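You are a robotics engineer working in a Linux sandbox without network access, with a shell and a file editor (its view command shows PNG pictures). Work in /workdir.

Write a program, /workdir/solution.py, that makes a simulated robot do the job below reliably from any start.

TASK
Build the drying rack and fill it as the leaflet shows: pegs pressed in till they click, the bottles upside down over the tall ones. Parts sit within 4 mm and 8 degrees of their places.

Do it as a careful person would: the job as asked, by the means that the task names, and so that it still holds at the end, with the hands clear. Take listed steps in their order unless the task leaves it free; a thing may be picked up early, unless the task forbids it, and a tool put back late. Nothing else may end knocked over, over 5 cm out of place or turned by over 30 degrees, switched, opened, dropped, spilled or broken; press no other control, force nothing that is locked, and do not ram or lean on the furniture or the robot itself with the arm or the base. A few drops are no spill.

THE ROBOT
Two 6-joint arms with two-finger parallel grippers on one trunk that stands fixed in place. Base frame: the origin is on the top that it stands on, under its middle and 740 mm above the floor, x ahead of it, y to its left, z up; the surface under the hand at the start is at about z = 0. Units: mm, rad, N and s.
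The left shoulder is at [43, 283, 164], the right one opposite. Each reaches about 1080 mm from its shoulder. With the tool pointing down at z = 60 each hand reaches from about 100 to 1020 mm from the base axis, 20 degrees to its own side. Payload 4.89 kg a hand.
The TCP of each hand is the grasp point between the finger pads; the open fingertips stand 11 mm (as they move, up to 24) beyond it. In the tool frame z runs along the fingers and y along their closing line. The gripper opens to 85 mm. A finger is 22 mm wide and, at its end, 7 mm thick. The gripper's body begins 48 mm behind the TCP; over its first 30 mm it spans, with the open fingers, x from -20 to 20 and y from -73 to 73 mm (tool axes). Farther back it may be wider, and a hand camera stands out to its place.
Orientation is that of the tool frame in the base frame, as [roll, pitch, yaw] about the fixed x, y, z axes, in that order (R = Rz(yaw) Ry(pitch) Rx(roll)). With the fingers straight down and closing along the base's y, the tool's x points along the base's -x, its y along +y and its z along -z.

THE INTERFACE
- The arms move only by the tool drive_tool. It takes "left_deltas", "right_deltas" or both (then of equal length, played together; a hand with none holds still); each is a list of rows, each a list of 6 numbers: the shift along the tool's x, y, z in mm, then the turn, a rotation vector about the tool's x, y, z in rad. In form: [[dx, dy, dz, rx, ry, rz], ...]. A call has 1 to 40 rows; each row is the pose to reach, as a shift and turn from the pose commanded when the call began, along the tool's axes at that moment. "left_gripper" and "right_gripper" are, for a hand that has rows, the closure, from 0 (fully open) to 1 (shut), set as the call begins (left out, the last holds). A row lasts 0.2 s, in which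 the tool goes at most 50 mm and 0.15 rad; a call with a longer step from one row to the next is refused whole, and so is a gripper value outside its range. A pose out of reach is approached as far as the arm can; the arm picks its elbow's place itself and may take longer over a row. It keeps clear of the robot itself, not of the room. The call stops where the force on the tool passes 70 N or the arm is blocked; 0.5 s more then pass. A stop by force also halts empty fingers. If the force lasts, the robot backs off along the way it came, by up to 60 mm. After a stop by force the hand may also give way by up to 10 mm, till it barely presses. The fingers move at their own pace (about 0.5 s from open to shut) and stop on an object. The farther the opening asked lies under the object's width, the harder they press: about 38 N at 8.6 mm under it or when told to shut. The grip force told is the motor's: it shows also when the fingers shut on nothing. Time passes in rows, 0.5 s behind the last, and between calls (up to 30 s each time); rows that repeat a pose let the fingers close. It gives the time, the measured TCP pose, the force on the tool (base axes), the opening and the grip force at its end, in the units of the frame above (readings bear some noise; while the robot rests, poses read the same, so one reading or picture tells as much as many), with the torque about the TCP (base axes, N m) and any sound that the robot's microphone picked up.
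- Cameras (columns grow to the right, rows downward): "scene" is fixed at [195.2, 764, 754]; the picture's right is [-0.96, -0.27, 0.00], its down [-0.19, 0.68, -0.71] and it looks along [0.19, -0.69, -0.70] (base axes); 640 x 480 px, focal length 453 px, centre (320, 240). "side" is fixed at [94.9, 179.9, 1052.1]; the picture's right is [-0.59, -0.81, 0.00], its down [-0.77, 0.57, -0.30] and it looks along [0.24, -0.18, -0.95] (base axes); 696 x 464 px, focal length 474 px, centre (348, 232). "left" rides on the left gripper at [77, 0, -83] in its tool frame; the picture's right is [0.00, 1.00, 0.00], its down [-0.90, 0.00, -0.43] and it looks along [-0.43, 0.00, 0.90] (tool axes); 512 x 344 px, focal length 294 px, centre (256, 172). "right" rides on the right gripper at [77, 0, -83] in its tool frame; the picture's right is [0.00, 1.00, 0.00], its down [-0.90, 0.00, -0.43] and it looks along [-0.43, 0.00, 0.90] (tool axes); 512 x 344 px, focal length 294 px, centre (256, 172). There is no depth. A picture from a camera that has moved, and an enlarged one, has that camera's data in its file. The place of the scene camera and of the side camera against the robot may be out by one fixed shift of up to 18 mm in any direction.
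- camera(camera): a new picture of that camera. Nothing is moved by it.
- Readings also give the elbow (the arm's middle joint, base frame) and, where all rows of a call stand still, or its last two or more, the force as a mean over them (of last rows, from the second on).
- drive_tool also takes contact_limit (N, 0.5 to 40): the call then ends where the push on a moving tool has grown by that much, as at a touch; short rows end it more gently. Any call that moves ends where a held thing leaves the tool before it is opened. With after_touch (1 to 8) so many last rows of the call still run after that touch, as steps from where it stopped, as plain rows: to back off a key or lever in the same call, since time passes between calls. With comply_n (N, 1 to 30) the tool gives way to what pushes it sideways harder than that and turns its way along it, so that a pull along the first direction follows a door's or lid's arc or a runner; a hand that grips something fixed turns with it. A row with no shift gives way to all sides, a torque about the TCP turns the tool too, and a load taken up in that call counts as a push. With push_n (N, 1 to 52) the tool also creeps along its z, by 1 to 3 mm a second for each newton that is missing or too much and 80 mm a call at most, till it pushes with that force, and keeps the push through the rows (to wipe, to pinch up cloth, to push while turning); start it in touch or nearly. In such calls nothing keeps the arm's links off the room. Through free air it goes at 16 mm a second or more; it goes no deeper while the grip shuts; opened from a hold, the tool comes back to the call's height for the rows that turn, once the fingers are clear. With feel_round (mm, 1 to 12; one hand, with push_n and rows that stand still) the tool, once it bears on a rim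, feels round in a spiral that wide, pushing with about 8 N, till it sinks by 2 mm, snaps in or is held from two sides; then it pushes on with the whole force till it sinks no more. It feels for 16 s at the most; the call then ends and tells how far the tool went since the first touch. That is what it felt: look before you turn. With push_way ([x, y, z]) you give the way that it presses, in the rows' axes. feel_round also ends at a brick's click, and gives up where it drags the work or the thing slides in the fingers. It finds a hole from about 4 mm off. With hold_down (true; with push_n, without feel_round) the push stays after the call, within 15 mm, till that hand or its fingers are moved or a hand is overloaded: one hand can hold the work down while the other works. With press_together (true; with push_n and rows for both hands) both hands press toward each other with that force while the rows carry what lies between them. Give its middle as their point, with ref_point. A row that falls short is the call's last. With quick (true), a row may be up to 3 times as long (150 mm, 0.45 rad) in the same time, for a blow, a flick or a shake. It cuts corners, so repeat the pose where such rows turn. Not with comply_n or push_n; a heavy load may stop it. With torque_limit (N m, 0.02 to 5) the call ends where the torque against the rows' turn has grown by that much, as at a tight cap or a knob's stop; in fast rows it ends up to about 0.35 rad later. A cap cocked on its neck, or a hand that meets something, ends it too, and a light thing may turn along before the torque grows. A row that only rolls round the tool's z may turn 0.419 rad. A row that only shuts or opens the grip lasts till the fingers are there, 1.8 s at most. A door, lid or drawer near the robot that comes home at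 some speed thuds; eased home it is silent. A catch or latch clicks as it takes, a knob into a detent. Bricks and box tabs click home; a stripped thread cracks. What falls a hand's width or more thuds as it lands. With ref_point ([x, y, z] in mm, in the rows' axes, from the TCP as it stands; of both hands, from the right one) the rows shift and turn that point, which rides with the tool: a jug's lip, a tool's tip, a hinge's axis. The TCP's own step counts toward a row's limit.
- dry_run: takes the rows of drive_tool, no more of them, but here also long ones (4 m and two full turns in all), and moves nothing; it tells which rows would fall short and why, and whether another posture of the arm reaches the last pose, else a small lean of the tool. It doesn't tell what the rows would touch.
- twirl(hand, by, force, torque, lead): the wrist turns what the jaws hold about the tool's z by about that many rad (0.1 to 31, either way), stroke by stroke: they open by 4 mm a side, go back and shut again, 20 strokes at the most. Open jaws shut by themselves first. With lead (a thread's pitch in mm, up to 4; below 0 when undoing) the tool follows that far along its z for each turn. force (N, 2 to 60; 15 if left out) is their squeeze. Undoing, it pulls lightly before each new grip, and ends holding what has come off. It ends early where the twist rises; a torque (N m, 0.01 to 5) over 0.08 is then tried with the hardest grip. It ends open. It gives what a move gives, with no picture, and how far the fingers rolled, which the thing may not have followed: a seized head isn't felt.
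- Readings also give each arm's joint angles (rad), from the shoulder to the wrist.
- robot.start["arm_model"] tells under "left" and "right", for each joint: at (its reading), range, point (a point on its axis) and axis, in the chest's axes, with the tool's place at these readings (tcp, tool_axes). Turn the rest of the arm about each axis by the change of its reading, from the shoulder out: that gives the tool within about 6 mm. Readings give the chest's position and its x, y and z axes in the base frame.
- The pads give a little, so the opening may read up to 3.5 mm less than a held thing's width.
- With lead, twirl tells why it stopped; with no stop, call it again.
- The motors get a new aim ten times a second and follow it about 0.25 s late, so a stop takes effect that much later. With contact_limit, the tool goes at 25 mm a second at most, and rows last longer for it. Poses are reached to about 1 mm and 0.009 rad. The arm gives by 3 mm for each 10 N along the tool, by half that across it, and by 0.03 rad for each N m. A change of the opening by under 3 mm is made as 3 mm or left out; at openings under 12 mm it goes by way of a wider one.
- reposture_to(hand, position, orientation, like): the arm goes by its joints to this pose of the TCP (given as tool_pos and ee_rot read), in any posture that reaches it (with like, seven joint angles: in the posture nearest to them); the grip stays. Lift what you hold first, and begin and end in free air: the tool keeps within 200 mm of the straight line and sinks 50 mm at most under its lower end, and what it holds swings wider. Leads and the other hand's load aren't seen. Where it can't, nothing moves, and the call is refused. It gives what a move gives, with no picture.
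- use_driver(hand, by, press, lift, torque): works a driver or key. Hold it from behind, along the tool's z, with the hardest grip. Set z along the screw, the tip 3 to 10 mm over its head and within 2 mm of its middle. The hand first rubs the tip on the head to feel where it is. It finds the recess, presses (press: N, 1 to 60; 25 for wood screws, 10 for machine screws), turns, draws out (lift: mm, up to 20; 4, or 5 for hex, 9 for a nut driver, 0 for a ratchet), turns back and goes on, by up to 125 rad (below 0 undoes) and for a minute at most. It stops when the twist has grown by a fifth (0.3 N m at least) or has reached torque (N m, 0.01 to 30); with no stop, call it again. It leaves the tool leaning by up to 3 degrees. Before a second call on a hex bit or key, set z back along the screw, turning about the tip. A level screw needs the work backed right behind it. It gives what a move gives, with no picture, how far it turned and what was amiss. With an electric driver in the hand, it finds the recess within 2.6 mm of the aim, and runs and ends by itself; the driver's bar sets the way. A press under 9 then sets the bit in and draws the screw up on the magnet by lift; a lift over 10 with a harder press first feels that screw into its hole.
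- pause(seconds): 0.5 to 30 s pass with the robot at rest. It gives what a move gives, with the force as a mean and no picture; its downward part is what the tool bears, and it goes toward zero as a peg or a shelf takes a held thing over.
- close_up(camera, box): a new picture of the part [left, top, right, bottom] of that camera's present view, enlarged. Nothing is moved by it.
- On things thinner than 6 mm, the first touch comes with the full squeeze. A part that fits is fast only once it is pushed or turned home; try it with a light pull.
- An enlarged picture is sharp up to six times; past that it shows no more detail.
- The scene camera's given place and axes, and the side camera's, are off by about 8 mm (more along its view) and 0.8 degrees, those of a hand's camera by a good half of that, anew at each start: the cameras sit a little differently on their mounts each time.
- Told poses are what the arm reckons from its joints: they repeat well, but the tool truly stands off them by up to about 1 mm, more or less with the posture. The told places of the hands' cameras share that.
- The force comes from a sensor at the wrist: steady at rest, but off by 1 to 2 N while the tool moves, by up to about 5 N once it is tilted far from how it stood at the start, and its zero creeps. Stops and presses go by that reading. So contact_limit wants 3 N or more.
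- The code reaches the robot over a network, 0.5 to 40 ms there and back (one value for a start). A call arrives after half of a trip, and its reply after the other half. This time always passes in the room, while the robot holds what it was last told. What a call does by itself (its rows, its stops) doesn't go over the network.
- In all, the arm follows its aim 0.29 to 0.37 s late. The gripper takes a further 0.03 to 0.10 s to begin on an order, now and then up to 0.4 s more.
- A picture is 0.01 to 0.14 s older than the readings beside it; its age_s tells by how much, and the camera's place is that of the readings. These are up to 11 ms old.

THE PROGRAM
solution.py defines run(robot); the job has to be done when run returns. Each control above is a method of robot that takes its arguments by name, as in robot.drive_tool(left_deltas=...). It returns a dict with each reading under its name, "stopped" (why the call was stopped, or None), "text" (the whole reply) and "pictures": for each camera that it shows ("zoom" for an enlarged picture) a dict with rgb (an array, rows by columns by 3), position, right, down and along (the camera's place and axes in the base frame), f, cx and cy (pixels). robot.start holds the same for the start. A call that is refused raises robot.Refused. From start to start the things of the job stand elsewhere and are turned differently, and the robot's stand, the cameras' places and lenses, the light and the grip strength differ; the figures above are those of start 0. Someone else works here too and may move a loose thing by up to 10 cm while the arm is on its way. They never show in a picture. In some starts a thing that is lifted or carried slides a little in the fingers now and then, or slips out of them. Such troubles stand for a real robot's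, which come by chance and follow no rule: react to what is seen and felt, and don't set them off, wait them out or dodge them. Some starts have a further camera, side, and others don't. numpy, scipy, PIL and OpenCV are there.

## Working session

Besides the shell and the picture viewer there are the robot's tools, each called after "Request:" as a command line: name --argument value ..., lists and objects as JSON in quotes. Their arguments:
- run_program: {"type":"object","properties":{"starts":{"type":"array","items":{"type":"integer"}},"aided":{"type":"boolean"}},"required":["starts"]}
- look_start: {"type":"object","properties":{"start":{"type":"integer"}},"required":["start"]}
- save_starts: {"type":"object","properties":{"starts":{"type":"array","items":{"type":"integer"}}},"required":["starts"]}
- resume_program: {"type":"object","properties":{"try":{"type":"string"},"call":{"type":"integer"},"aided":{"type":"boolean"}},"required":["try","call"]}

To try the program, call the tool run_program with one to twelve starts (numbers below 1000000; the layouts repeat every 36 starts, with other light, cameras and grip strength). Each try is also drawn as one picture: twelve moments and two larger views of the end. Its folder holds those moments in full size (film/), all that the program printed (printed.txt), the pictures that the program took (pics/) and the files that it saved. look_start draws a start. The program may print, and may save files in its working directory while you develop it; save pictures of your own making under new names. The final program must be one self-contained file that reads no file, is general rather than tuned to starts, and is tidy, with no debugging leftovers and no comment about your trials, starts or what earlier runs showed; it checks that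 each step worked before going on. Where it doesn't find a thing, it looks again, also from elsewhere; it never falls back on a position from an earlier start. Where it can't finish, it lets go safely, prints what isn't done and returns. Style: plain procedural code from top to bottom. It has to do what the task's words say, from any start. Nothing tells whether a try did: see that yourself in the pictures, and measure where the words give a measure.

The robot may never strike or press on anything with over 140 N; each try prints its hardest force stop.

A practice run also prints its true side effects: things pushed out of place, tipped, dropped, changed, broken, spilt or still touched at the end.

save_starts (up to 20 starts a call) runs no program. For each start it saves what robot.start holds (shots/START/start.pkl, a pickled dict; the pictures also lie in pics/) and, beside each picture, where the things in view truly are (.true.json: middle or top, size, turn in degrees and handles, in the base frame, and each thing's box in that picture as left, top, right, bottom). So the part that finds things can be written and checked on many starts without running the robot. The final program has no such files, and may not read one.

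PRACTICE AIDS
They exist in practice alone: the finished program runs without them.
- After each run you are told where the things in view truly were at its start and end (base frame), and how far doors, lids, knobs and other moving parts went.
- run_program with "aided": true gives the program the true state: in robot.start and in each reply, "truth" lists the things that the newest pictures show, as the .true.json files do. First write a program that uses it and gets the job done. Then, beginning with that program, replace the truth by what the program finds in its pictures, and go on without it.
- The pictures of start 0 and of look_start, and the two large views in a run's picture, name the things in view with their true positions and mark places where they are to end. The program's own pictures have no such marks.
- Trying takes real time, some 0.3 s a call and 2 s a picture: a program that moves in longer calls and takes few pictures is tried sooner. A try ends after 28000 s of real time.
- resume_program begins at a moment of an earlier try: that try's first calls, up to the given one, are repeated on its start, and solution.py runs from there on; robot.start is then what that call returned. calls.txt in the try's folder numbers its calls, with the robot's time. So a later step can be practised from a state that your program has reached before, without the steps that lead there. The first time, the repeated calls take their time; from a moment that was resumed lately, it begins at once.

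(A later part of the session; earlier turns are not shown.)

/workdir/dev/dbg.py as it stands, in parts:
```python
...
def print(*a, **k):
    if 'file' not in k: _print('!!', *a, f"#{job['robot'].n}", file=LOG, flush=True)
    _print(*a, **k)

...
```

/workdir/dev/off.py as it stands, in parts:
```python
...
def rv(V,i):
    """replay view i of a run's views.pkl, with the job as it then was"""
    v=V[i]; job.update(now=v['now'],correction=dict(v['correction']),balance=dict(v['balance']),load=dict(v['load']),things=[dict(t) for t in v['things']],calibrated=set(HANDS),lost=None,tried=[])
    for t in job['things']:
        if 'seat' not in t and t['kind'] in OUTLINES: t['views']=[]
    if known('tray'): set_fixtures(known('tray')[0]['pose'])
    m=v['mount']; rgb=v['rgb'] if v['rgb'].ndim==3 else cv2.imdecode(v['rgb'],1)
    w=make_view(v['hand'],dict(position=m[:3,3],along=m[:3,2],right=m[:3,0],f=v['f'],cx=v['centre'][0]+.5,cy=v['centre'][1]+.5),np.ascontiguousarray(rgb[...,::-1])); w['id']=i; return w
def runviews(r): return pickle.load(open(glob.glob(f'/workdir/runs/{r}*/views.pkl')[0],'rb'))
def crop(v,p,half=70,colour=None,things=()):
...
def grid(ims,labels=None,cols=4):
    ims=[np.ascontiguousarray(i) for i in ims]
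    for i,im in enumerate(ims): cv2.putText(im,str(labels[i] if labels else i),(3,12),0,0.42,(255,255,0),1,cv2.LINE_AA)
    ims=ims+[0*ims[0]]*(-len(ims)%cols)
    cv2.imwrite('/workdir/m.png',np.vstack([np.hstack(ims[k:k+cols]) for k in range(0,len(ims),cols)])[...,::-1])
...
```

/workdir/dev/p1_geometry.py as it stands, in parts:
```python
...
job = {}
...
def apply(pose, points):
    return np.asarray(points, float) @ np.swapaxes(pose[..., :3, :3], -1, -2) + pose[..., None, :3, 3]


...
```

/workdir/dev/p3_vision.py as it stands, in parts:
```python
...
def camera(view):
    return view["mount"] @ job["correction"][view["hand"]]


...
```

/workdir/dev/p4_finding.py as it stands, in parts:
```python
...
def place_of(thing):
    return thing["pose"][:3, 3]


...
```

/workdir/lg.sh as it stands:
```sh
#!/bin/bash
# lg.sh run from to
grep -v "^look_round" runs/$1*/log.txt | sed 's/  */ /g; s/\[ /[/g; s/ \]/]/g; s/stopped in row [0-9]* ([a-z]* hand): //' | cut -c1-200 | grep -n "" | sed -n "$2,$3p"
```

```bash
cd /workdir; cat dev/p3_vision.py dev/p4_finding.py
```

```text
# ---------------------------------------------------------------- pictures

def close_up(hand, corner, size):
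    """An enlarged part of a hand camera's picture."""
    area = [float(v) for v in np.r_[corner, np.add(corner, size)]]
    return job["robot"].close_up(camera=hand, box=area)["pictures"]["zoom"]


def make_view(hand, shot, rgb):
    """A picture with its camera, and with the pixels marked that show the robot itself."""
    view = {"hand": hand, "rgb": rgb, "mount": frame(shot["position"], shot["along"], shot["right"]),
            "f": shot["f"], "centre": np.array([shot["cx"], shot["cy"]]) - 0.5, "maps": {},
            "smooth": cv2.GaussianBlur(rgb.astype(np.float32), (0, 0), 0.8)}
    eye, shapes = camera(view)[:3, 3], []
    for arm in HANDS:
        middles, radii, limb, limbs = arm_balls(arm, posture(arm), gap(arm))
        base = np.linspace(*limbs[0, 0], 5)
        for middle, radius in zip(np.r_[middles[0, limb < 9], base], np.r_[radii[limb < 9], [LIMB_RADII[0] + 12] * 5]):
            distance = np.linalg.norm(middle - eye)
            if distance > radius + 6:
                spread = (radius + 1) / np.sqrt(distance ** 2 - (radius + 1) ** 2)
                shapes.append(apply(frame(eye, middle - eye), (distance - radius) * (spread * ROUND + Z)))
        shapes += [corners(box(tool(arm), np.add(spans, (-1.2, 1.2)))) for spans in finger_boxes(gap(arm))]
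    view["depth"] = paint(view, shapes + [corners(solid) for solid in MAST[:2]])
    view["robot"] = view["depth"] > 0
    return view


def wide_view(hand):
    """All that a hand camera sees, at twice its resolution."""
    half = PICTURE / 2
    tiles = [[close_up(hand, half * (column, row), half) for column in (0, 1)] for row in (0, 1)]
    return make_view(hand, tiles[0][0], np.vstack([np.hstack([tile["rgb"] for tile in row]) for row in tiles]))


def near_view(hand, points, border=12.0):
    """A close picture of the place of some points."""
    lens = {"hand": hand, "mount": tool(hand) @ CAMERA, "f": job["focal"][hand], "centre": PICTURE / 2}
    pixels, scale = project(lens, points)
    low = np.clip(pixels.min(0) - border / scale.min(), 0, PICTURE)
    high = np.clip(pixels.max(0) + border / scale.min(), 0, PICTURE)
    size = PICTURE * np.clip(((high - low) / PICTURE).max(), 0.25, 1)
    shot = close_up(hand, np.clip((low + high - size) / 2, 0, PICTURE - size), size)
    return make_view(hand, shot, shot["rgb"])


def camera(view):
    return view["mount"] @ job["correction"][view["hand"]]


def project(view, points):
    """Where points appear in a view, and how many mm a pixel spans there."""
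    local = apply(np.linalg.inv(camera(view)), points)
    scale = np.maximum(local[..., 2], 3.0) / view["f"]
    return view["centre"] + local[..., :2] / scale[..., None], scale


def on_level(view, pixels, height):
    """The points at this height that appear at these pixels."""
    pose = camera(view)
    rays = ((np.asarray(pixels) - view["centre"]) / view["f"]) @ pose[:3, :2].T + pose[:3, 2]
    return pose[:3, 3] + rays * (height - pose[2, 3]) / np.minimum(rays[..., 2:], -0.02)


def corners(solid):
    """Points round a solid."""
    outer = np.r_[ROUND - Z, ROUND + Z] if solid[15] else np.array(list(itertools.product((-1, 1), repeat=3)))
    return solid[:3] + (outer * solid[12:15]) @ solid[3:12].reshape(3, 3)


def paint(view, shapes):
    """For each pixel, how far ahead the nearest of some convex shapes begins that covers it; 0 where none does."""
    depth, inward = np.zeros(view["rgb"].shape[:2], np.uint16), np.linalg.inv(camera(view))
    for local in sorted((apply(inward, points) for points in shapes), key=lambda local: -local[:, 2].min()):
        if unit(local.mean(0))[2] > 0.1:
            pixels = np.clip(view["centre"] + view["f"] * local[:, :2] / np.maximum(local[:, 2:], 1), -2e4, 2e4)
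            cv2.fillConvexPoly(depth, cv2.convexHull(np.int32(pixels * 8)), max(local[:, 2].min(), 1), cv2.LINE_8, 3)
    return depth


def sample(image, pixels):
    pixels = np.float32(pixels)
    return cv2.remap(image, pixels[..., 0], pixels[..., 1], cv2.INTER_LINEAR, borderMode=cv2.BORDER_REPLICATE)


def colour_map(view, colour):
    """From 0 to 1, how surely each pixel has a colour."""
    if colour not in view["maps"]:
        red, green, blue = cv2.split(view["smooth"] * np.float32(job["balance"][view["hand"]]))
        total = red + green + blue + 12
        levels = red[::4, ::4]
        light = red / (np.median(levels[levels >= 0.4 * np.percentile(levels, 85)]) + 0.1)
        redness, yellowness = (red - green) / total, (red + green - 2 * blue) / total
        bounds = [a * redness + b * yellowness + c * light + d for a, b, c, d in COLOURS[colour]]
        doubtful = 0.5 * colour_map(view, "shaded blue") if colour == "blue" else 0
        view["maps"][colour] = np.clip(np.min(bounds, 0) + 0.5, doubtful, 1)
    return view["maps"][colour]


# ---------------------------------------------------------------- outlines

def round_outline(outline, eye, spacing):
    """Points on the visible outline of a turned part, and the outward normals of its surface there."""
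    profile = np.array(outline, float)
    bore = profile[:, 1].min() if np.array_equal(profile[0], profile[-1]) else 0.0
    outer = profile[:2] if bore else profile
    if not bore:
        profile = np.r_[[(profile[0, 0], 0)], profile, [(profile[-1, 0], 0)]]
    slopes = np.diff(profile, axis=0)
    normals = unit(slopes[:, ::-1] * (-1, 1))
    away, bearing = np.hypot(*eye[:2]), np.arctan2(eye[1], eye[0])
    found = []
    for i, (start, slope, normal) in enumerate(zip(profile, slopes, normals)):
        level = normal @ start - normal[0] * eye[2]
        if abs(level) < abs(normal[1]) * away and start[1] > bore:
            count = int(np.linalg.norm(slope) / spacing)
            for place in start + slope * ((np.arange(count) + 0.5) / max(count, 1))[:, None]:
                found += [np.r_[place, normal, side * np.arccos(level / normal[1] / away)] for side in (1, -1)]
        if start[1] > 0 and slopes[i - 1, 1] * slope[0] > slopes[i - 1, 0] * slope[1]:
            turns = np.linspace(-np.pi, np.pi, int(2 * np.pi * start[1] / spacing) + 6, endpoint=False)
            sight = np.column_stack([np.full(len(turns), eye[2]), away * np.cos(turns)]) - start
            before, after = sight @ normals[i - 1], sight @ normal
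            mixed = np.abs(after)[:, None] * normals[i - 1] + np.abs(before)[:, None] * normal
            found += [np.r_[start, unit(m), t] for m, t in zip(mixed[before * after < 0], turns[before * after < 0])]
    height, radius, up, out, around = np.array(found).reshape(-1, 5).T
    outward = np.column_stack([np.cos(around + bearing), np.sin(around + bearing), 0 * around])
    points, normals = outward * radius[:, None] + np.outer(height, Z), outward * out[:, None] + np.outer(up, Z)
    reach = np.linspace(-1, 1, 61)[:, None] * np.hypot(outer[-1, 0], 2 * outer[:, 1].max())
    rays = (points + 0.6 * normals)[:, None] + reach * unit(eye - points)[:, None]
    across = np.hypot(rays[..., 0], rays[..., 1])
    clear = ~((across >= bore) & (across < np.interp(rays[..., 2], *outer.T, left=0, right=0))).any(1)
    return points[clear], normals[clear]


def flat_outline(half, low, high, eye, spacing):
    """Points on the outline of a flat block, short of its corners, and the outward normals there."""
    points, normals = [], []
    for (across, along), side in itertools.product(((0, 1), (1, 0)), (1, -1)):
        outward, lengthwise = side * np.eye(3)[across], np.eye(3)[along]
        middle = outward * half[across] + Z * (low if eye @ outward > half[across] else high)
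        normal = unit(np.cross(lengthwise, eye - middle))
        for place in np.arange(12 - half[along], half[along] - 12, spacing):
            points.append(middle + place * lengthwise)
            normals.append(normal * np.sign(normal @ outward))
    return np.array(points), np.array(normals)


def outlines(thing, eye):
    """The outlines of a thing as seen from a point of its own frame: points, normals and colour of each."""
    kind = thing["kind"]
    if kind in BLOCKS:
        found = [flat_outline(*BLOCKS[kind], eye, 6.0) + (COLOUR[kind],)]
        for colour, sockets in (("yellow", YELLOW_SOCKETS), ("green", GREEN_SOCKETS)) if kind == "deck" else ():
            for place in np.column_stack([sockets, np.zeros(len(sockets))]):
                points, normals = round_outline(SOCKET, eye - place, 2.5)
                found.append((points + place, normals, colour))
        return found
    foot = Z * LENGTH[kind] / 2
    points, normals = round_outline(OUTLINES[kind], eye + foot, 1.2 + LENGTH[kind] / 60)
    plain = points[:, 2] < (BRISTLES if kind == "brush" else np.inf)
    found = [(points[plain] - foot, normals[plain], COLOUR[kind]), (points[~plain] - foot, normals[~plain], None)]
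    for end, radius in MOUTHS.get(kind, ()):
        if eye[2] * end > LENGTH[kind] / 2 + 0.4 * np.hypot(*eye[:2]):
            ring = np.r_[ROUND, apply(turn(np.pi / 24 * Z), ROUND)] if kind in RINGS else ROUND
            points = radius * ring + end * foot
            normals = unit(np.cross(np.cross(Z, ring), eye - points))
            found.append((points, -normals * np.sign((normals * ring).sum(1))[:, None], None))
    return found


def find_edges(thing, view, solids, reach):
    """Look across the outlines of a thing for edges, up to reach mm to either side.

    Gives the outline points that are in sight, their normals, how far outside of each the edge lies, how clear
    the edge is, and how well the colours fit on its two sides; and the share of the points that is in sight.
    """
    pose, eye = thing["pose"], camera(view)[:3, 3]
    parts = outlines(thing, apply(np.linalg.inv(pose), [eye])[0])
    points = apply(pose, np.concatenate([part[0] for part in parts]))
    normals = np.concatenate([part[1] for part in parts]) @ pose[:3, :3].T
    pixels, scale = project(view, points)
    seen = ((pixels > 4) & (pixels < np.array(view["rgb"].shape[1::-1]) - 5)).all(1)
    cover = view["depth"][tuple(np.int32(pixels[seen]).T[::-1])]
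    seen[seen] = (cover == 0) | (cover > scale[seen] * view["f"])
    if seen.any():
        rays = points[seen, None] + unit(eye - points[seen])[:, None] * np.geomspace(2, 170, 36)[:, None]
        seen[seen] = distances(rays, solids).min(1) > -1.0
    if seen.sum() < 6:
        return np.zeros((0, 3)), np.zeros((0, 3)), np.zeros(0), np.zeros(0), np.zeros(0), 0.0
    across = project(view, points + normals)[0] - pixels
    step = np.maximum(reach / 8, 0.6 * scale)
    offsets = np.arange(-12, 13)
    lines = pixels[:, None] + (step[:, None] * offsets)[..., None] * across[:, None]
    rgb = sample(view["smooth"], lines)
    change = np.linalg.norm(rgb[:, 2:] - rgb[:, :-2], axis=-1) / (rgb[:, 1:-1].mean(-1) + 25)
    inside, contrast, core = np.full((len(points), 19), 0.6), np.ones((len(points), 19)), np.zeros(len(points))
    ends = np.cumsum([len(part[0]) for part in parts])
    for (part, _, colour), end in zip(parts, ends):
        if colour and len(part):
            some = slice(end - len(part), end)
            member = sample(colour_map(view, colour), lines[some])
            inside[some] = np.maximum(member[:, :-6], member[:, 1:-5])
            contrast[some] = 1 - 0.8 * np.minimum(member[:, 6:], member[:, 5:-1])
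            core[some] = sample(colour_map(view, colour), (pixels - 2.2 * across)[None, some])[0]
    peak = (change[:, 2:-2] >= change[:, 1:-3]) & (change[:, 2:-2] >= change[:, 3:-1])
    clear = change[:, 2:-2] / (change[:, 2:-2] + 0.12) * peak
    near = np.exp(-0.5 * (step[:, None] * offsets[3:-3] / np.maximum(reach, 2 * scale)[:, None]) ** 2)
    best, rows = np.argmax(clear * (inside * contrast + 0.2) * near, 1), np.arange(len(points))
    before, top, after = [change[rows, best + k] for k in (1, 2, 3)]
    outside = (best - 9 + np.clip((after - before) / (4 * top - 2 * before - 2 * after + 1e-6), -0.5, 0.5)) * step
    fits = np.maximum(inside[rows, best], 0.6 * core) * contrast[rows, best]
    return points[seen], normals[seen], outside[seen], clear[rows, best][seen], fits[seen], seen.mean()


def fit(thing, views, reaches=(5, 3, 2, 1.2, 1.2), doubt=(30, 30, 4, 0.15), calibrating=False):
    """A copy of the thing, moved till its outlines lie on the edges in the views, with marks for that match.

    doubt tells how far it may be from its given pose: along x, y and z, and in tilt. When calibrating, the
    camera of the views is corrected along with it. The marks are "match" and "in sight", from 0 to 1.
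    """
    start, thing, hand = thing["pose"], dict(thing), views[0]["hand"]
    others = [other for other in job["things"]
              if other["kind"] != thing["kind"] or np.linalg.norm(place_of(other) - start[:3, 3]) > 9]
    others += [held(arm) for arm, load in job["load"].items() if load and load["kind"] != thing["kind"]]
    solids = job["fixtures"] + [solid for other in others for solid in part_solids(other)]
    solids = [solid for solid in solids if solid[2] + solid[14] > 12 and thing["kind"] != "leaflet"]
    mounting = np.array([8, 8, 8, 0.03, 0.03, 0.03]) * (calibrating or 1e-6)
    trust = 1 / np.r_[doubt[:3], doubt[3], doubt[3], 1.0, mounting]
    for reach in reaches:
        pose = thing["pose"]
        moved = np.r_[pose[:3, 3] - start[:3, 3], Rotation.from_matrix(pose[:3, :3] @ start[:3, :3].T).as_rotvec(),
                      np.hstack(steps(np.eye(4), job["correction"][hand])) * calibrating]
        rows, gaps, marks = [np.diag(trust)], [-trust * moved], []
        for view in views:
            points, normals, outside, clear, fits, share = find_edges(thing, view, solids, reach)
            lens, blur = camera(view), 0.45 + 0.5 * project(view, pose[None, :3, 3])[1][0]
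            weight = clear * (fits + 0.2) / (1 + (outside / (0.3 * reach + 0.5 * blur)) ** 2)
            weight = np.sqrt(weight / (len(points) + 30)) * 5 / blur
            slopes = [normals, np.cross(points - pose[:3, 3], normals),
                      -normals @ lens[:3, :3], -np.cross(points - lens[:3, 3], normals) @ lens[:3, :3]]
            rows.append(np.hstack(slopes) * weight[:, None])
            gaps.append(outside * weight)
            hits = np.minimum(clear / 0.4, 1) * (0.3 + 0.7 * np.minimum(fits / 0.6, 1))
            marks.append((hits @ np.exp(-0.5 * (outside / blur) ** 2) / (len(points) + 2), share))
        change = np.linalg.lstsq(np.vstack(rows), np.hstack(gaps), rcond=None)[0]
        thing["pose"] = turn(change[3:6], pose[:3, 3] + change[:3]) @ shifted(pose, -pose[:3, 3])
        if calibrating:
            job["correction"][hand] = job["correction"][hand] @ turn(change[9:], change[6:9])
    matches, shares = np.array(marks).T
    thing["match"], thing["in sight"] = matches @ shares / (shares.sum() + 1e-6), shares.max()
    return thing


# ---------------------------------------------------------------- finding things

def known(kind):
    return [thing for thing in job["things"] if thing["kind"] == kind]


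def loose(kind=None):
    """The parts that are not yet in their places."""
    return [thing for thing in job["things"] if "views" in thing and kind in (None, thing["kind"])]


def place_of(thing):
    return thing["pose"][:3, 3]


def held(hand):
    load = job["load"][hand]
    return {"kind": load["kind"], "pose": tool(hand) @ load["grip"]}


def forget(thing):
    job["things"] = [other for other in job["things"] if other is not thing]


def is_clear(thing):
    return thing["match"] > 0.5 and thing["in sight"] > 0.45


def upended(thing):
    return dict(thing, pose=thing["pose"] @ turn(np.pi * X))


def blobs(mask, least):
    """The pixels of each patch of a mask that is not too small, the largest first."""
    _, labels, stats, _ = cv2.connectedComponentsWithStats(np.uint8(mask))
    found = []
    for label in np.argsort(-stats[1:, 4])[:(stats[1:, 4] > least).sum()] + 1:
        left, top, width, height = stats[label, :4]
        found.append(np.argwhere(labels[top:top + height, left:left + width] == label)[:, ::-1] + (left, top))
    return found


def find_tray(view):
    """The tray, if all of it shows; or None."""
    for pixels in blobs((colour_map(view, "teal") > 0.5) & ~view["robot"], 3000)[:1]:
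        middle, size, degrees = cv2.minAreaRect(np.float32(on_level(view, pixels, TRAY_RIM)[:, :2]))
        short = turn(np.radians(degrees + 90 * (size[0] > size[1])) * Z)[:3, 0]
        tray = {"kind": "tray", "pose": frame(np.r_[middle, 0], Z, short * np.sign(short[0]))}
        tray = fit(tray, [view], (8, 5, 3, 2), (30, 30, 4, 0.001))
        return tray if is_clear(tray) and np.allclose(sorted(size), np.multiply(TRAY_HALF, 2), atol=25) else None
    return None


def find_deck(view):
    """The deck, by the pattern of its sockets; or None."""
    sockets = np.column_stack([YELLOW_SOCKETS + GREEN_SOCKETS, np.full(7, SOCKET_HEIGHT)])
    level = BOARD[2][1] + DECK_THICKNESS
    spots = [[on_level(view, pixels.mean(0), level + SOCKET_HEIGHT) for pixels in
              blobs((colour_map(view, colour) > 0.5) & ~view["robot"], 40)[:20]] for colour in ("yellow", "green")]
    poses = []
    for yellow, green, a, b in itertools.product(*spots, sockets[:4], sockets[4:]):
        if abs(np.linalg.norm(green - yellow) - np.linalg.norm(b - a)) < 7:
            poses.append(frame((green + yellow) / 2, Z, green - yellow) @ np.linalg.inv(frame((a + b) / 2, Z, b - a)))
    if not poses:
        return None
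    pixels = project(view, apply(np.array(poses), (sockets[:, None] + 5.5 * ROUND[::3]).reshape(-1, 3)))[0]
    votes = (sample(colour_map(view, "yellow"), pixels[:, :32]).sum(1)
             + sample(colour_map(view, "green"), pixels[:, 32:]).sum(1))
    deck = fit({"kind": "deck", "pose": poses[np.argmax(votes)]}, [view], (8, 6, 4, 3, 2), (30, 30, 15, 0.15))
    return deck if is_clear(deck) and votes.max() > 22 else None


def find_leaflet(views, tray):
    """The leaflet, which leans somewhere behind the tray; or None."""
    tries = [{"kind": "leaflet", "pose": tray["pose"] @ frame(LEAFLET_MIDDLE + y * Y, LEAFLET_FACING)}
             for y in range(-90, 91, 30)]
    best = max((fit(leaflet, views, (25, 15, 8, 4, 2), (20, 40, 2, 0.01)) for leaflet in tries), key=lambda t: t["match"])
    return best if best["match"] > 0.3 else None


def silhouette(view, thing, only_coloured=False):
    """A mask of the pixels that a part covers."""
    kind = thing["kind"]
    rims = [apply(thing["pose"], radius * ROUND + (height - LENGTH[kind] / 2) * Z) for height, radius in OUTLINES[kind]]
    if only_coloured and kind in RINGS:
        hole = np.logical_and(paint(view, [rims[2]]), paint(view, [rims[3]]))
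        return np.uint8((paint(view, [np.r_[rims[0], rims[1]]]) > 0) & ~hole)
    parts = [np.r_[a, b] for a, b in zip(rims, rims[1:])]
    if only_coloured and kind == "brush":
        return np.uint8((paint(view, parts[:1]) > 0) & (paint(view, parts[2:]) == 0))
    return np.uint8(paint(view, parts) > 0)


def ground(point):
    """The height of the deck, a rail, the board or the table under a point."""
    floors = [(deck["pose"], [(-h, h) for h in DECK_HALF], place_of(deck)[2]) for deck in known("deck")]
    floors += [(job["board"], spans[:2], spans[2][1]) for spans in RAILS + [BOARD]]
    for pose, spans, height in floors:
        if all(low < value < high for value, (low, high) in zip(apply(np.linalg.inv(pose), [point])[0], spans)):
            return height
    return 0.0


def settle(thing):
    """Take the noise out of the pose of a lying peg or a flat ring, where the views allow that it rests level."""
    kind, axis = thing["kind"], thing["pose"][:3, 2]
    if thing["views"] and (abs(axis[2]) > 0.98 if kind in RINGS else "peg" in kind and abs(axis[2]) < 0.2):
        height, axis = (LENGTH[kind] / 2, Z) if kind in RINGS else (RADIUS[kind], axis * (1, 1, 0))
        pose = frame(np.r_[place_of(thing)[:2], ground(place_of(thing)) + height], axis)
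        resting = fit(dict(thing, pose=pose), thing["views"], (3, 2, 1.2), (5, 5, 0.05, 0.001))
        ends = apply(resting["pose"], np.outer((-0.4, 0.4), LENGTH[kind] * Z))
        if (agrees(thing, resting, 5, 12) and resting["match"] > thing["match"] - 0.08
                and (kind in RINGS or distances(ends, job["fixtures"]).min() > 3)):
            thing.update(resting)


def slide_onto(view, thing, evidence, pixels):
    """Slide a part over the table till its shape best covers a patch of its colour; gives a score and the part."""
    shape = silhouette(view, thing, only_coloured=True)
    left, top, width, tall = cv2.boundingRect(shape)
    (middle,), (scale,) = project(view, [place_of(thing)])
    shrink = min(1.0, scale / (1.0 if thing["kind"] in RINGS else RADIUS[thing["kind"]] / 5))
    if min(width, tall) * shrink < 4:
        return 0.0, thing
    low, high = np.maximum(pixels.min(0) - (width, tall), 0), pixels.max(0) + (width, tall)
    patch, shape = [cv2.resize(np.float32(image), None, None, shrink, shrink, cv2.INTER_AREA) for image in
                    (evidence[low[1]:high[1], low[0]:high[0]], shape[top:top + tall, left:left + width])]
    shape = np.pad(shape, 4)
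    whole = cv2.fillConvexPoly(shape.copy(), cv2.convexHull(cv2.findNonZero(shape)), 1)
    band = cv2.dilate(whole, np.ones((5, 5))) - whole
    response = cv2.filter2D(patch, -1, shape / shape.sum() - 0.6 * band / band.sum(), anchor=(4, 4),
                            borderType=cv2.BORDER_CONSTANT)
    _, score, _, corner = cv2.minMaxLoc(response)
    place = on_level(view, middle + np.divide(corner, shrink) + low - (left, top), place_of(thing)[2])
    covered = min(shape.sum() / shrink ** 2 / len(pixels), 1)
    return score + 0.1 * covered, dict(thing, pose=shifted(thing["pose"], place - place_of(thing)))


def guesses(view, kind, evidence, pixels):
    """Ways for a part to stand or lie that would explain a patch of its colour."""
    def guess(axis, middle):
        height = LENGTH[kind] / 2 if axis[2] else RADIUS[kind]
        floor = ground(on_level(view, middle, DECK_LEVEL / 2 + height))
        place = on_level(view, middle, floor + height)
        return slide_onto(view, {"kind": kind, "pose": frame(place, axis)}, evidence, pixels)

    lying = sorted((guess(axis, pixels.mean(0)) for axis in ROUND[:12] if kind != "seal"), key=lambda entry: -entry[0])
    found = [guess(thing["pose"][:3, 2], project(view, [place_of(thing)])[0][0])
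             for _, thing in [guess(Z, pixels.mean(0))] + lying[:2]]
    return [thing for score, thing in found if score > max(0.33, max(entry[0] for entry in found) - 0.2)]


def best_fit(candidates, views):
    """The best of some poses of a part, each tried both ways round, though a peg stands on its stud only.

    A poor fit is tried again from nearby.
    """
    def best_of(things):
        things = things + [upended(thing) for thing in things if thing["kind"] not in RINGS + ("deck",)]
        things = [thing for thing in things if "peg" not in thing["kind"] or thing["pose"][2, 2] > -0.85]
        return max((fit(thing, views) for thing in things), key=lambda thing: thing["match"] + 0.2 * thing["in sight"])

    best = best_of(candidates)
    if best["kind"] == "collar" and best["match"] < 0.85:
        return best_of([best] + [dict(thing, pose=shifted(thing["pose"], 3.5 * way))
                                 for thing in candidates for way in ROUND[::4]])
    if best["kind"] == "brush" or abs(best["pose"][2, 2]) < 0.5 and 0.4 < best["match"] < 0.75:
        return best_of([dict(best, pose=best["pose"] @ turn(0 * Z, by * Z)) for by in (0, -8, 8, -16, 16)])
    return best


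def right_way_round(thing, views):
    """A part, or the same upended if the views show it so. The holder is told by its mouth alone."""
    if thing["kind"] != "holder":
        return best_fit([thing], views)
    for view in views[::-1]:
        eye = apply(np.linalg.inv(thing["pose"]), [camera(view)[:3, 3]])[0]
        if abs(eye[2]) > LENGTH["holder"] / 2 + 0.45 * np.hypot(*eye[:2]):
            end = np.sign(eye[2]) * LENGTH["holder"] / 2 * Z
            pixels = project(view, apply(thing["pose"], end + np.multiply.outer((10, 15), ROUND)))[0]
            inside, rim = sample(view["smooth"], pixels).sum(-1) + 10
            is_open = np.median(np.abs(np.log(inside / rim))) > 0.15
            return thing if is_open == (eye[2] > 0) else upended(thing)
    return thing


def is_on_table(point):
    x, y, _ = apply(np.linalg.inv(job["board"]), [point])[0]
    return -370 < x < 400 and abs(y) < 590 and np.hypot(*point[:2]) > 80


def detect(view, kind, explained):
    """Add the parts of a kind that show in a view outside the explained pixels, and mark their pixels too."""
    member = colour_map(view, COLOUR[kind])
    for pixels in blobs((member > 0.5) | view["robot"], 25) if COLOUR[kind] == "black" else ():
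        explained[tuple(pixels.T[::-1])] |= view["robot"][tuple(pixels.T[::-1])].any()
    for _ in range(2):
        count = len(job["things"])
        for pixels in blobs((member > 0.5) & ~explained, 25)[:25]:
            place = on_level(view, pixels.mean(0), 20)
            area = (~explained[tuple(pixels.T[::-1])]).sum() * project(view, [place])[1][0] ** 2
            if not (0.4 * RADIUS[kind] ** 2 + 70 < area < 60000 and is_on_table(place)):
                continue
            candidates = guesses(view, kind, np.where(explained, 0, member - 0.5), pixels)
            thing = best_fit(candidates, [view]) if candidates else None
            if thing is None or not is_clear(thing) or not is_on_table(place_of(thing)):
                continue
            taken = [solid for other in known(kind) for solid in part_solids(other)] if kind in RINGS else room_solids()
            if distances(thing["pose"][None, :3, 3], taken)[0] > LENGTH[kind] / 2 * (kind in RINGS) - 2:
                job["things"].append(dict(thing, views=[view]))
                explained |= cv2.dilate(silhouette(view, thing), np.ones((5, 5))) > 0
        if len(job["things"]) == count:
            break


def scan(view):
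    """Bring what is known of the loose parts up to date with a view. Till a camera is calibrated, it only
    serves to find the deck."""
    if view["hand"] in job["calibrated"]:
        follow_board(view)
        for thing in loose():
            again = fit(thing, [view], (4, 2, 1.5), (4, 4, 3, 0.1))
            if is_clear(again):
                thing["views"] = thing["views"][-1:] + [view]
                thing.update(fit(thing, thing["views"], (3, 2, 1.2)))
            elif again["in sight"] > 0.7 and again["match"] < 0.35:
                forget(thing)
    deck = None if known("deck") else find_deck(view)
    if deck is not None:
        job["things"].append(dict(deck, views=[]))
    if view["hand"] not in job["calibrated"] or not known("deck"):
        return
    explained = view["robot"].copy()
    for thing in job["things"]:
        if thing["kind"] in OUTLINES:
            mask = silhouette(view, thing)
        else:
            coloured = {"deck": slice(2, None), "tray": slice(5 if loose("deck") else 4)}.get(thing["kind"], slice(1))
            mask = paint(view, [corners(solid) for solid in part_solids(thing)[coloured]])
        explained |= cv2.dilate(mask, np.ones((5, 5))) > 0
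    for kind in ("bottle", "brush", "green peg", "holder", "yellow peg", "seal", "collar"):
        detect(view, kind, explained)
    view["maps"].clear()


def balance_colours(view, tray):
    """Take the colour cast of a camera from the bare board beside the tray."""
    spots = [(x, y, BOARD[2][1]) for x in np.r_[-118:-85:8, 90:180:8] for y in range(-120, 121, 8)]
    pixels = np.int32(project(view, apply(tray["pose"], spots))[0])
    pixels = pixels[((pixels >= 0) & (pixels < view["rgb"].shape[1::-1])).all(1)]
    wood = np.median(view["rgb"][tuple(pixels.T[::-1])][~view["robot"][tuple(pixels.T[::-1])]], 0)
    job["balance"][view["hand"]] = WOOD * wood[1] / wood
    view["maps"].clear()


def set_fixtures(pose):
    """The table, the furniture and all that is fixed on the board, from the pose of the tray's place on it."""
    job["board"] = pose = shifted(pose, -pose[2, 3] * Z)
    job["fixtures"] = [box(np.eye(4), ((-900, 900), (-2000, 2000), (-100, 0)))]
    job["fixtures"] += [box(pose, spans) for spans in [BOARD] + RAILS + CHOCKS + FURNITURE]
    job["fixtures"] += [cylinder(*apply(pose, [(x, y, 0), (x, y, top)]), radius) for x, y, radius, top in STANDS]


def follow_board(view):
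    """The tray has some play on the board, and the board on the table; so the board's own edges are looked for."""
    middle = frame(np.mean(BOARD[0]) * X)
    board = fit({"kind": "board", "pose": job["board"] @ middle}, [view], (6, 4, 2), (2, 2, 0.01, 0.0001))
    if board["match"] > 0.4 and board["in sight"] > 0.15:
        set_fixtures(board["pose"] @ np.linalg.inv(middle))
```

```bash
cd /workdir; cat > /tmp/a.py <<'E'
exec(open('/workdir/dev/off.py').read())
V=runviews('031_start9')
ims=[];lab=[]
for i in (86,87,88,89,90,91,92):
    v=rv(V,i); h=[t for t in job['things'] if t['kind']=='holder']
    if h: 
        ims.append(crop(v,place_of(h[0]),70,'teal',h)); 
        eye = apply(np.linalg.inv(h[0]["pose"]), [camera(v)[:3, 3]])[0]
        lab.append(f'{i} eye {eye.round()}')
for i,p in ((97,(359,-5,70)),(161,(359,-5,80)),(162,(359,-5,80))):
    v=rv(V,i); ims.append(crop(v,np.array(p,float),70)); lab.append(i)
grid(ims,lab,3)
print([ (t['name'],t.get('centre'),t.get('tilt')) for t in V[162]['truth'] if 'older' in t['name'] or 'cup' in t['name']])
V=runviews('031_start4')
v=rv(V,75)
for t in job['things']: print(t['kind'], place_of(t), t['pose'][:3,2], round(t.get('match',0),2), t.get('seat'))
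E
python3 /tmp/a.py
```

```text
[('teal brush holder', [358.0, -5.0, 54.0], 180)]
tray [319.19 130.66   0.01] [-0. -0.  1.] 0.95 None
leaflet [600.54 137.49 139.62] [-0.88 -0.    0.48] 0.36 None
yellow peg [303.54 507.11  12.5 ] [ 0.21  0.98 -0.  ] 0.87 None
yellow peg [293.43 592.93   6.5 ] [ 0.78 -0.62  0.  ] 0.82 None
collar [298.37 366.69  11.93] [-0.   -0.11  0.99] 0.6 None
yellow peg [210.75 398.38  12.5 ] [-0.93 -0.37 -0.  ] 0.84 None
deck [318.14 129.62  23.49] [ 0. -0.  1.] 0.82 (0, 0)
bottle [467.33  61.12  59.72] [ 0.  0. -1.] 0.66 None
collar [180.91 451.2   12.34] [-0.17 -0.    0.99] 0.76 None
seal [314.89 -49.99  17.02] [-0.02  0.01  1.  ] 0.83 None
bottle [ 453.85 -175.2    61.76] [-0.  0. -1.] 0.78 None
bottle [ 376.51 -267.34   61.05] [-0.  0. -1.] 0.73 None
brush [ 383.54 -207.46   73.78] [ 0.05 -0.05  1.  ] 0.63 None
holder [ 213.68 -237.3    37.3 ] [0.01 0.   1.  ] 0.74 None
seal [ 314.93 -125.14   16.54] [-0.02  0.01  1.  ] 0.81 None
bottle [283.55 126.02  48.43] [-0.1  -0.97 -0.21] 0.56 None
bottle [359.02 180.19  46.08] [ 0.04 -0.99 -0.11] 0.62 None
green peg [358.73 213.33  66.49] [ 0. -0.  1.] 0 (40, 84)
green peg [358.33 155.33  66.48] [ 0. -0.  1.] 0 (40, 26)
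green peg [357.92  97.34  66.47] [ 0. -0.  1.] 0 (40, -32)
yellow peg [276.7  210.9   47.51] [ 0. -0.  1.] 0 (-42, 81)
```

View /workdir/m.png

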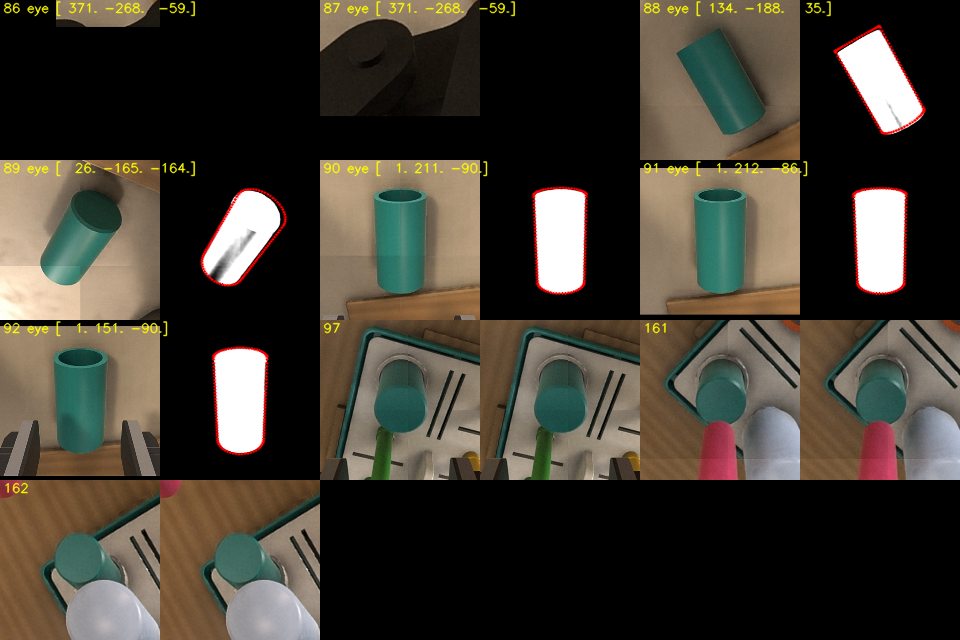

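```bash
cd /workdir; cat > /tmp/a.py <<'E'
exec(open('/workdir/dev/off.py').read())
V=runviews('031_start4')
ims=[];lab=[]
prev=0
for i in range(1,76):
    n=sum(t['kind']=='bottle' for t in V[i]['things'])
    if n!=prev: print(i-1,n,[ (place_of(t).round(),round(t['match'],2)) for t in V[i]['things'] if t['kind']=='bottle'])
    if n>prev and n>3:
        v=rv(V,i-1); b=[t for t in V[i]['things'] if t['kind']=='bottle']
        ims.append(crop(v,place_of(b[-1]),150,'blue',b)); lab.append(i-1)
        ims.append(crop(v,place_of(b[0]),150,'blue',b)); lab.append(i-1)
    prev=n
grid([cv2.resize(i,None,fx=1.5,fy=1.5) for i in ims],lab,2)
E
python3 /tmp/a.py; ./lg.sh 031_start7 78 92; ./lg.sh 031_start7 404 490 | grep -v "scan v"
```

```text
35 1 [(array([466.,  62.,  63.]), np.float64(0.76))]
38 3 [(array([466.,  62.,  63.]), np.float64(0.76)), (array([ 454., -176.,   63.]), np.float64(0.84)), (array([ 376., -267.,   63.]), np.float64(0.82))]
43 4 [(array([466.,  62.,  63.]), np.float64(0.76)), (array([ 455., -175.,   63.]), np.float64(0.78)), (array([ 377., -267.,   63.]), np.float64(0.69)), (array([284., 126.,  48.]), np.float64(0.56))]
47 5 [(array([467.,  61.,  60.]), np.float64(0.66)), (array([ 455., -175.,   62.]), np.float64(0.72)), (array([ 376., -267.,   62.]), np.float64(0.71)), (array([284., 126.,  48.]), np.float64(0.56)), (array([359., 180.,  46.]), np.float64(0.62))]
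48 6 [(array([467.,  61.,  60.]), np.float64(0.66)), (array([ 454., -175.,   62.]), np.float64(0.78)), (array([ 376., -267.,   62.]), np.float64(0.76)), (array([284., 126.,  48.]), np.float64(0.56)), (array([359., 180.,  46.]), np.float64(0.62)), (array([258.,  43.,  60.]), np.float64(0.53))]
49 5 [(array([467.,  61.,  60.]), np.float64(0.66)), (array([ 454., -175.,   62.]), np.float64(0.78)), (array([ 376., -267.,   62.]), np.float64(0.76)), (array([284., 126.,  48.]), np.float64(0.56)), (array([359., 180.,  46.]), np.float64(0.62))]
54 6 [(array([467.,  61.,  60.]), np.float64(0.66)), (array([ 454., -175.,   62.]), np.float64(0.78)), (array([ 376., -267.,   62.]), np.float64(0.76)), (array([284., 126.,  48.]), np.float64(0.56)), (array([359., 180.,  46.]), np.float64(0.62)), (array([313.,  41.,  49.]), np.float64(0.81))]
55 5 [(array([467.,  61.,  60.]), np.float64(0.66)), (array([ 454., -175.,   62.]), np.float64(0.78)), (array([ 376., -267.,   62.]), np.float64(0.76)), (array([284., 126.,  48.]), np.float64(0.56)), (array([359., 180.,  46.]), np.float64(0.62))]
78: plan green peg [180.05 -244.9 50.63] z[0. -0. 1.] m0.95: left put lean 0 pitch 0 grip [0. 0. 6.2] open 20.2
79: scan v36 left {'green peg': 2, 'yellow peg': 4, 'holder': 1, 'collar': 2, 'seal': 2, 'bottle': 3, 'brush': 1}
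80: plan green peg [179.38 -244.63 52.77] z[-0. -0. 1.] m0.89: left put lean 0 pitch 0 grip [0. 0. 6.2] open 20.2
81: #205 right {} pos [112.5 -728. 323.6] F [0. -1.3 -0.3] gap 20.4 grip 0.1 | the right upper arm leant on something, up to 19 N
82: scan v37 left {'green peg': 3, 'yellow peg': 4, 'holder': 1, 'collar': 2, 'seal': 2, 'bottle': 3, 'brush': 1}
83:!! Trouble: something is in the way to the green peg. #211
84:take ['green peg', (40, 26)] #211 t228
85: plan green peg [187.46 -252.15 50.37] z[0. -0.01 1.] m0.91: right put lean 1 pitch 0 grip [0. 0. 28.2] open 20.2
86: #213 right {'right_gripper': 0.0} pos [339.7 -511.7 456.] F [-2.2 -0.9 3.8] gap 85.2 grip 0.0 | the right upper arm leant on something, up to 72 N / hardest press of base, trunk or arm so far: 60 N /
87:!! Trouble: the right arm was stopped: the arm was blocked (upper arm on something outside); the commanded pose is now the measured one. #213
88:take ['green peg', (40, 26)] #213 t242
89: plan green peg [187.46 -252.15 50.37] z[0. -0.01 1.] m0.91: right put lean 1 pitch 0 grip [0. 0. 28.2] open 20.2
90: #214 right {'right_gripper': 0.0} pos [262.6 -303.7 156.4] F [0.4 -0.7 -2.] gap 85.2 grip 0.2 | the right upper arm leant on something, up to 15 N / hardest press of base, trunk or arm so far: 60 N /
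91: #215 right {'right_gripper': 0.0} pos [260.1 -297.3 153.6] F [0.3 -1.6 -2.2] gap 85.2 grip 0.1 | hardest press of base, trunk or arm so far: 60 N / stops so far: 1
92: scan v38 right {'green peg': 2, 'yellow peg': 4, 'holder': 1, 'collar': 2, 'seal': 2, 'bottle': 3, 'brush': 1}
404: fit check_grip yellow peg v[90] [231.33 -54.62 164.61] d[-0.19 -0.37 0.01] 3.4deg m0.71 s0.46 
405: #520 left {'left_gripper': 0.0} pos [336.3 -9.2 213.9] F [1.7 0.7 0.5] gap 85.2 grip 0.0 | hardest press of base, trunk or arm so far: 60 N / stops so far: 1
406: fit find_in_hand yellow peg v[90, 91] [231.27 -54.3 164.27] d[-0.05 -0.05 -0.24] 4.0deg m0.77 s0.53 
407: fit refit_deck deck v[92] [273.29 -27.08 23.67] d[-0.23 -0.88 0.] 0.0deg m0.82 s0.77 
408: fit refit_deck deck v[92] [273.23 -27.14 23.91] d[-0.28 -0.94 0.24] 0.1deg m0.83 s0.77 
409: #526 right {} pos [231.5 -55. 104.4] F [0.5 -0.3 0.2] gap 12.4 grip 32.0 | hardest press of base, trunk or arm so far: 60 N / stops so far: 1
410: #527 right {} pos [231.3 -53.9 104.6] F [0.7 -0.1 0.] gap 12.4 grip 31.8 | hardest press of base, trunk or arm so far: 60 N / stops so far: 1
411: #528 right {} pos [232. -54.8 105.] F [0.3 -0.1 -0.2] gap 12.4 grip 31.4 | hardest press of base, trunk or arm so far: 60 N / stops so far: 1
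412: #529 right {} pos [231. -54.6 105.2] F [0.2 -0.1 0.1] gap 12.4 grip 31.6 | hardest press of base, trunk or arm so far: 60 N / stops so far: 1
413: #530 right {} pos [232. -54.2 104.2] F [0.5 -0.3 0.7] gap 12.4 grip 31.2 | hardest press of base, trunk or arm so far: 60 N / stops so far: 1
414: aim [231.51 -54.52 79.8] [232. -54.2 104.2] [0.5 -0.3 0.7]
415: #531 right {'contact_limit': 5.0} pos [231.4 -54. 89.] F [1.2 -0.6 0.8] gap 12.4 grip 31.7 | hardest press of base, trunk or arm so far: 60 N / stops so far: 1 / touch
416: #532 right {'push_n': 10} pos [231.7 -53.8 88.9] F [-1.1 -2.8 11.3] gap 12.4 grip 31.6 | hardest press of base, trunk or arm so far: 60 N / stops so far: 1
417: #533 right {'push_n': 10} pos [231.4 -54.1 88.9] F [1.5 0.6 7.6] gap 12.4 grip 31.4 | hardest press of base, trunk or arm so far: 60 N / stops so far: 1
418: #534 right {'push_n': 14} pos [231.5 -54.5 88.8] F [0. -0.7 15.7] gap 12.4 grip 31.9 | hardest press of base, trunk or arm so far: 60 N / stops so far: 1
419: #535 right {'push_n': 10, 'feel_round': 2} pos [234.7 -57.4 85.1] F [1.1 2.6 4.] gap 12.4 grip 32.0 | the right tool went since the first touch: [3.0, -2.8, -3.6] / hardest press of base, trunk or ar
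420: #536 right {'push_n': 3} pos [234.6 -57.3 85.1] F [-0.3 1.6 2.8] gap 12.4 grip 31.9 | hardest press of base, trunk or arm so far: 60 N / stops so far: 1
421: #537 right {'push_n': 20} pos [235. -57.4 84.2] F [-0.9 -1.1 19.] gap 12.4 grip 31.3 | hardest press of base, trunk or arm so far: 60 N / stops so far: 1
422: #538 right {'push_n': 3} pos [234.6 -57.5 84.3] F [2. 2. 2.3] gap 12.4 grip 31.4 | hardest press of base, trunk or arm so far: 60 N / stops so far: 1
423: #539 right {} pos [235. -61.3 197.9] F [0.5 -0.4 -0.2] gap 12.4 grip 31.7 | hardest press of base, trunk or arm so far: 60 N / stops so far: 1
424:!! Trouble: the yellow peg does not go into its place. #539
425:survey [] #539 t775
426: #540 left {'left_gripper': 0.0} pos [415.9 -17.5 270.1] F [0.2 -0.4 0.1] gap 85.2 grip 0.1 | hardest press of base, trunk or arm so far: 60 N / stops so far: 1
428:put ['right', (-42, -27)] #544 t778
429: #545 right {} pos [231.3 -57.6 196.1] F [0.3 -0.8 -0.1] gap 12.4 grip 31.7 | hardest press of base, trunk or arm so far: 60 N / stops so far: 1
430: fit check_grip yellow peg v[94] [230.87 -56.44 163.61] d[-0.25 1.13 -0.35] 4.8deg m0.74 s0.43 
431: #547 left {'left_gripper': 0.0} pos [336.5 -13. 213.1] F [2.1 0.6 0.7] gap 85.2 grip 0.1 | hardest press of base, trunk or arm so far: 60 N / stops so far: 1
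432: fit find_in_hand yellow peg v[94, 95] [230.88 -57.57 165.27] d[-0.24 0.1 1.31] 6.0deg m0.81 s0.49 
433:!! Trouble: the yellow peg has slid in the right hand. #548
434:put ['right', (-42, -27)] #548 t783
435: #549 right {} pos [230.9 -45.1 194.1] F [-0.1 -1.1 0.1] gap 12.4 grip 32.0 | hardest press of base, trunk or arm so far: 60 N / stops so far: 1
436: fit check_grip yellow peg v[96] [231.17 -48.28 163.23] d[0.04 -0.21 -0.18] 0.2deg m0.83 s0.41 
437: fit refit_deck deck v[97] [273.01 -29.19 23.67] d[-0.28 -2.11 0.] 0.0deg m0.13 s0.73 
438: fit refit_deck deck v[97] [270.62 -24.72 30.11] d[-2.66 2.37 6.44] 15.2deg m0.17 s0.51 
439: #555 right {} pos [231.8 -51.3 103.1] F [0.4 -0.8 0.4] gap 12.4 grip 31.9 | hardest press of base, trunk or arm so far: 60 N / stops so far: 1
440: aim [231.48 -51.41 78.34] [231.8 -51.3 103.1] [0.4 -0.8 0.4]
441: #556 right {'contact_limit': 5.0} pos [232. -51.4 86.7] F [0. -0.5 0.7] gap 12.4 grip 31.8 | hardest press of base, trunk or arm so far: 60 N / stops so far: 1 / touch
442: #557 right {'push_n': 10} pos [232.2 -51.1 86.7] F [-1.9 -3. 11.3] gap 12.4 grip 31.8 | hardest press of base, trunk or arm so far: 60 N / stops so far: 1
443: #558 right {'push_n': 10} pos [231.2 -51.8 86.7] F [0.4 0.4 11.] gap 12.4 grip 31.6 | hardest press of base, trunk or arm so far: 60 N / stops so far: 1
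444: #559 right {'push_n': 14} pos [231.2 -51.9 86.7] F [0.4 -0.1 13.9] gap 12.4 grip 32.2 | hardest press of base, trunk or arm so far: 60 N / stops so far: 1
445: #560 right {'push_n': 10, 'feel_round': 2} pos [232.5 -50.4 86.1] F [-2.5 0.3 8.4] gap 12.4 grip 32.5 | the right tool went since the first touch: [1.3, 1.5, -0.5] / hardest press of base, trunk or a
446: #561 right {'push_n': 3} pos [232.6 -51. 86.3] F [-0.2 0.1 3.2] gap 12.4 grip 31.8 | hardest press of base, trunk or arm so far: 60 N / stops so far: 1
447: #562 right {'push_n': 20} pos [233.1 -50.9 86.1] F [-3.1 -1.8 21.9] gap 12.4 grip 31.4 | hardest press of base, trunk or arm so far: 60 N / stops so far: 1
448: #563 right {'push_n': 3} pos [232.5 -51.8 86.1] F [0.9 0.3 3.] gap 12.4 grip 31.6 | hardest press of base, trunk or arm so far: 60 N / stops so far: 1
449: #564 right {} pos [232.2 -45.1 199.5] F [-0.2 -0.9 0.] gap 12.4 grip 31.8 | hardest press of base, trunk or arm so far: 60 N / stops so far: 1
450:!! Trouble: the yellow peg does not go into its place. #564
451:survey [] #564 t818
452: #565 left {'left_gripper': 0.0} pos [415.8 -17.7 270.2] F [1. 0.9 -0.4] gap 85.2 grip 0.0 | hardest press of base, trunk or arm so far: 60 N / stops so far: 1
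454:put ['right', (-42, -27)] #569 t821
455: #570 right {} pos [230.8 -44.9 194.] F [-0.5 -1.1 0.5] gap 12.4 grip 31.7 | hardest press of base, trunk or arm so far: 60 N / stops so far: 1
456: fit check_grip yellow peg v[99] [231.1 -47.82 163.3] d[0.1 0.11 -0.02] 0.4deg m0.86 s0.40 
457: #572 left {'left_gripper': 0.0} pos [336.4 -3.5 211.5] F [1.8 0.4 0.3] gap 85.2 grip 0.0 | hardest press of base, trunk or arm so far: 60 N / stops so far: 1
458: fit find_in_hand yellow peg v[99, 100] [230.98 -47.97 163.77] d[-0.02 -0.03 0.45] 1.0deg m0.81 s0.49 
459: fit refit_deck deck v[101] [271.6 -28.58 23.67] d[-1.68 -1.5 0.] 0.0deg m0.13 s0.66 
460: fit refit_deck deck v[101] [270.16 -26.12 27.88] d[-3.12 0.96 4.21] 12.3deg m0.13 s0.55 
461: #578 right {} pos [232. -51.4 103.] F [-0.3 -0.5 0.4] gap 12.4 grip 31.8 | hardest press of base, trunk or arm so far: 60 N / stops so far: 1
462: #579 right {} pos [231.7 -50.4 103.] F [-0.2 -0.5 0.5] gap 12.4 grip 31.7 | hardest press of base, trunk or arm so far: 60 N / stops so far: 1
463: #580 right {} pos [231.7 -51.4 103.2] F [-0.1 -0.7 0.5] gap 12.4 grip 31.7 | hardest press of base, trunk or arm so far: 60 N / stops so far: 1
464: #581 right {} pos [230.7 -51.4 101.8] F [0. -0.5 0.7] gap 12.4 grip 31.4 | hardest press of base, trunk or arm so far: 60 N / stops so far: 1
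465: #582 right {} pos [231.5 -50.4 102.9] F [-0.4 -0.8 0.6] gap 12.4 grip 31.4 | hardest press of base, trunk or arm so far: 60 N / stops so far: 1
466: aim [231.48 -51.06 77.86] [231.5 -50.4 102.9] [-0.4 -0.8 0.6]
467: #583 right {'contact_limit': 5.0} pos [231.6 -50.7 86.1] F [0.1 -0.4 1.2] gap 12.4 grip 31.4 | hardest press of base, trunk or arm so far: 60 N / stops so far: 1 / touch
468: #584 right {'push_n': 10} pos [231.7 -50.5 86.] F [-1.9 -2.9 12.1] gap 12.4 grip 31.6 | hardest press of base, trunk or arm so far: 60 N / stops so far: 1
469: #585 right {'push_n': 10} pos [231.3 -50.9 86.] F [1.4 0.7 7.8] gap 12.4 grip 31.8 | hardest press of base, trunk or arm so far: 60 N / stops so far: 1
470: #586 right {'push_n': 14} pos [231.6 -50.9 86.] F [-1.5 -0.3 14.] gap 12.4 grip 31.9 | hardest press of base, trunk or arm so far: 60 N / stops so far: 1
471: #587 right {'push_n': 10, 'feel_round': 2} pos [230.3 -49.7 85.4] F [-2.1 -2.7 9.9] gap 12.4 grip 32.2 | the right tool went since the first touch: [-1.5, 1.2, -0.6] / hardest press of base, trunk or
472: #588 right {'push_n': 3} pos [230.4 -49.6 85.4] F [-0.7 -1.1 3.2] gap 12.4 grip 32.1 | hardest press of base, trunk or arm so far: 60 N / stops so far: 1
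473: #589 right {'push_n': 20} pos [231. -49.1 85.4] F [-2.4 -3.3 19.9] gap 12.4 grip 32.1 | hardest press of base, trunk or arm so far: 60 N / stops so far: 1
474: #590 right {'push_n': 3} pos [230.3 -50. 85.6] F [0.4 -0.1 3.] gap 12.4 grip 32.1 | hardest press of base, trunk or arm so far: 60 N / stops so far: 1
475: #591 right {} pos [229.6 -42.9 198.4] F [0.4 -0.8 -0.2] gap 12.4 grip 31.9 | hardest press of base, trunk or arm so far: 60 N / stops so far: 1
476:!! Trouble: the yellow peg does not go into its place. #591
477:survey [] #591 t865
478: #592 left {'left_gripper': 0.0} pos [415.6 -17. 269.9] F [1.1 0.6 0.6] gap 85.2 grip 0.0 | hardest press of base, trunk or arm so far: 60 N / stops so far: 1
480:put ['right', (-42, -27)] #596 t868
481: #597 right {} pos [231.2 -43.7 193.6] F [0.3 -0.9 0.] gap 12.4 grip 31.8 | hardest press of base, trunk or arm so far: 60 N / stops so far: 1
482: fit check_grip yellow peg v[103] [231.16 -47.45 163.17] d[-0.05 -0.44 -0.22] 0.5deg m0.76 s0.41 
483: #599 left {'left_gripper': 0.0} pos [336.1 -3.4 212.3] F [1.6 0.2 0.] gap 85.2 grip 0.0 | hardest press of base, trunk or arm so far: 60 N / stops so far: 1
484: fit find_in_hand yellow peg v[103, 104] [231.17 -46.86 162.1] d[-0.04 0.15 -1.4] 1.0deg m0.78 s0.51 
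485: fit refit_deck deck v[105] [270.66 -27.2 23.67] d[-2.63 -0.11 -0.] 0.0deg m0.14 s0.59 
486: fit refit_deck deck v[105] [259.68 -33.31 32.59] d[-13.61 -6.23 8.92] 6.9deg m0.83 s0.67 
487:!! Trouble: the deck has come out of the tray. #604
488:lay_aside ['right'] #604 t872
489: #605 left {} pos [282.6 717.2 348.6] F [0.7 -0.2 -0.2] gap 85.2 grip 0.1 | hardest press of base, trunk or arm so far: 60 N / stops so far: 1
490: #606 right {} pos [291.9 174.3 142.6] F [1.1 0.2 2.] gap 12.4 grip 31.6 | hardest press of base, trunk or arm so far: 60 N / stops so far: 1
```

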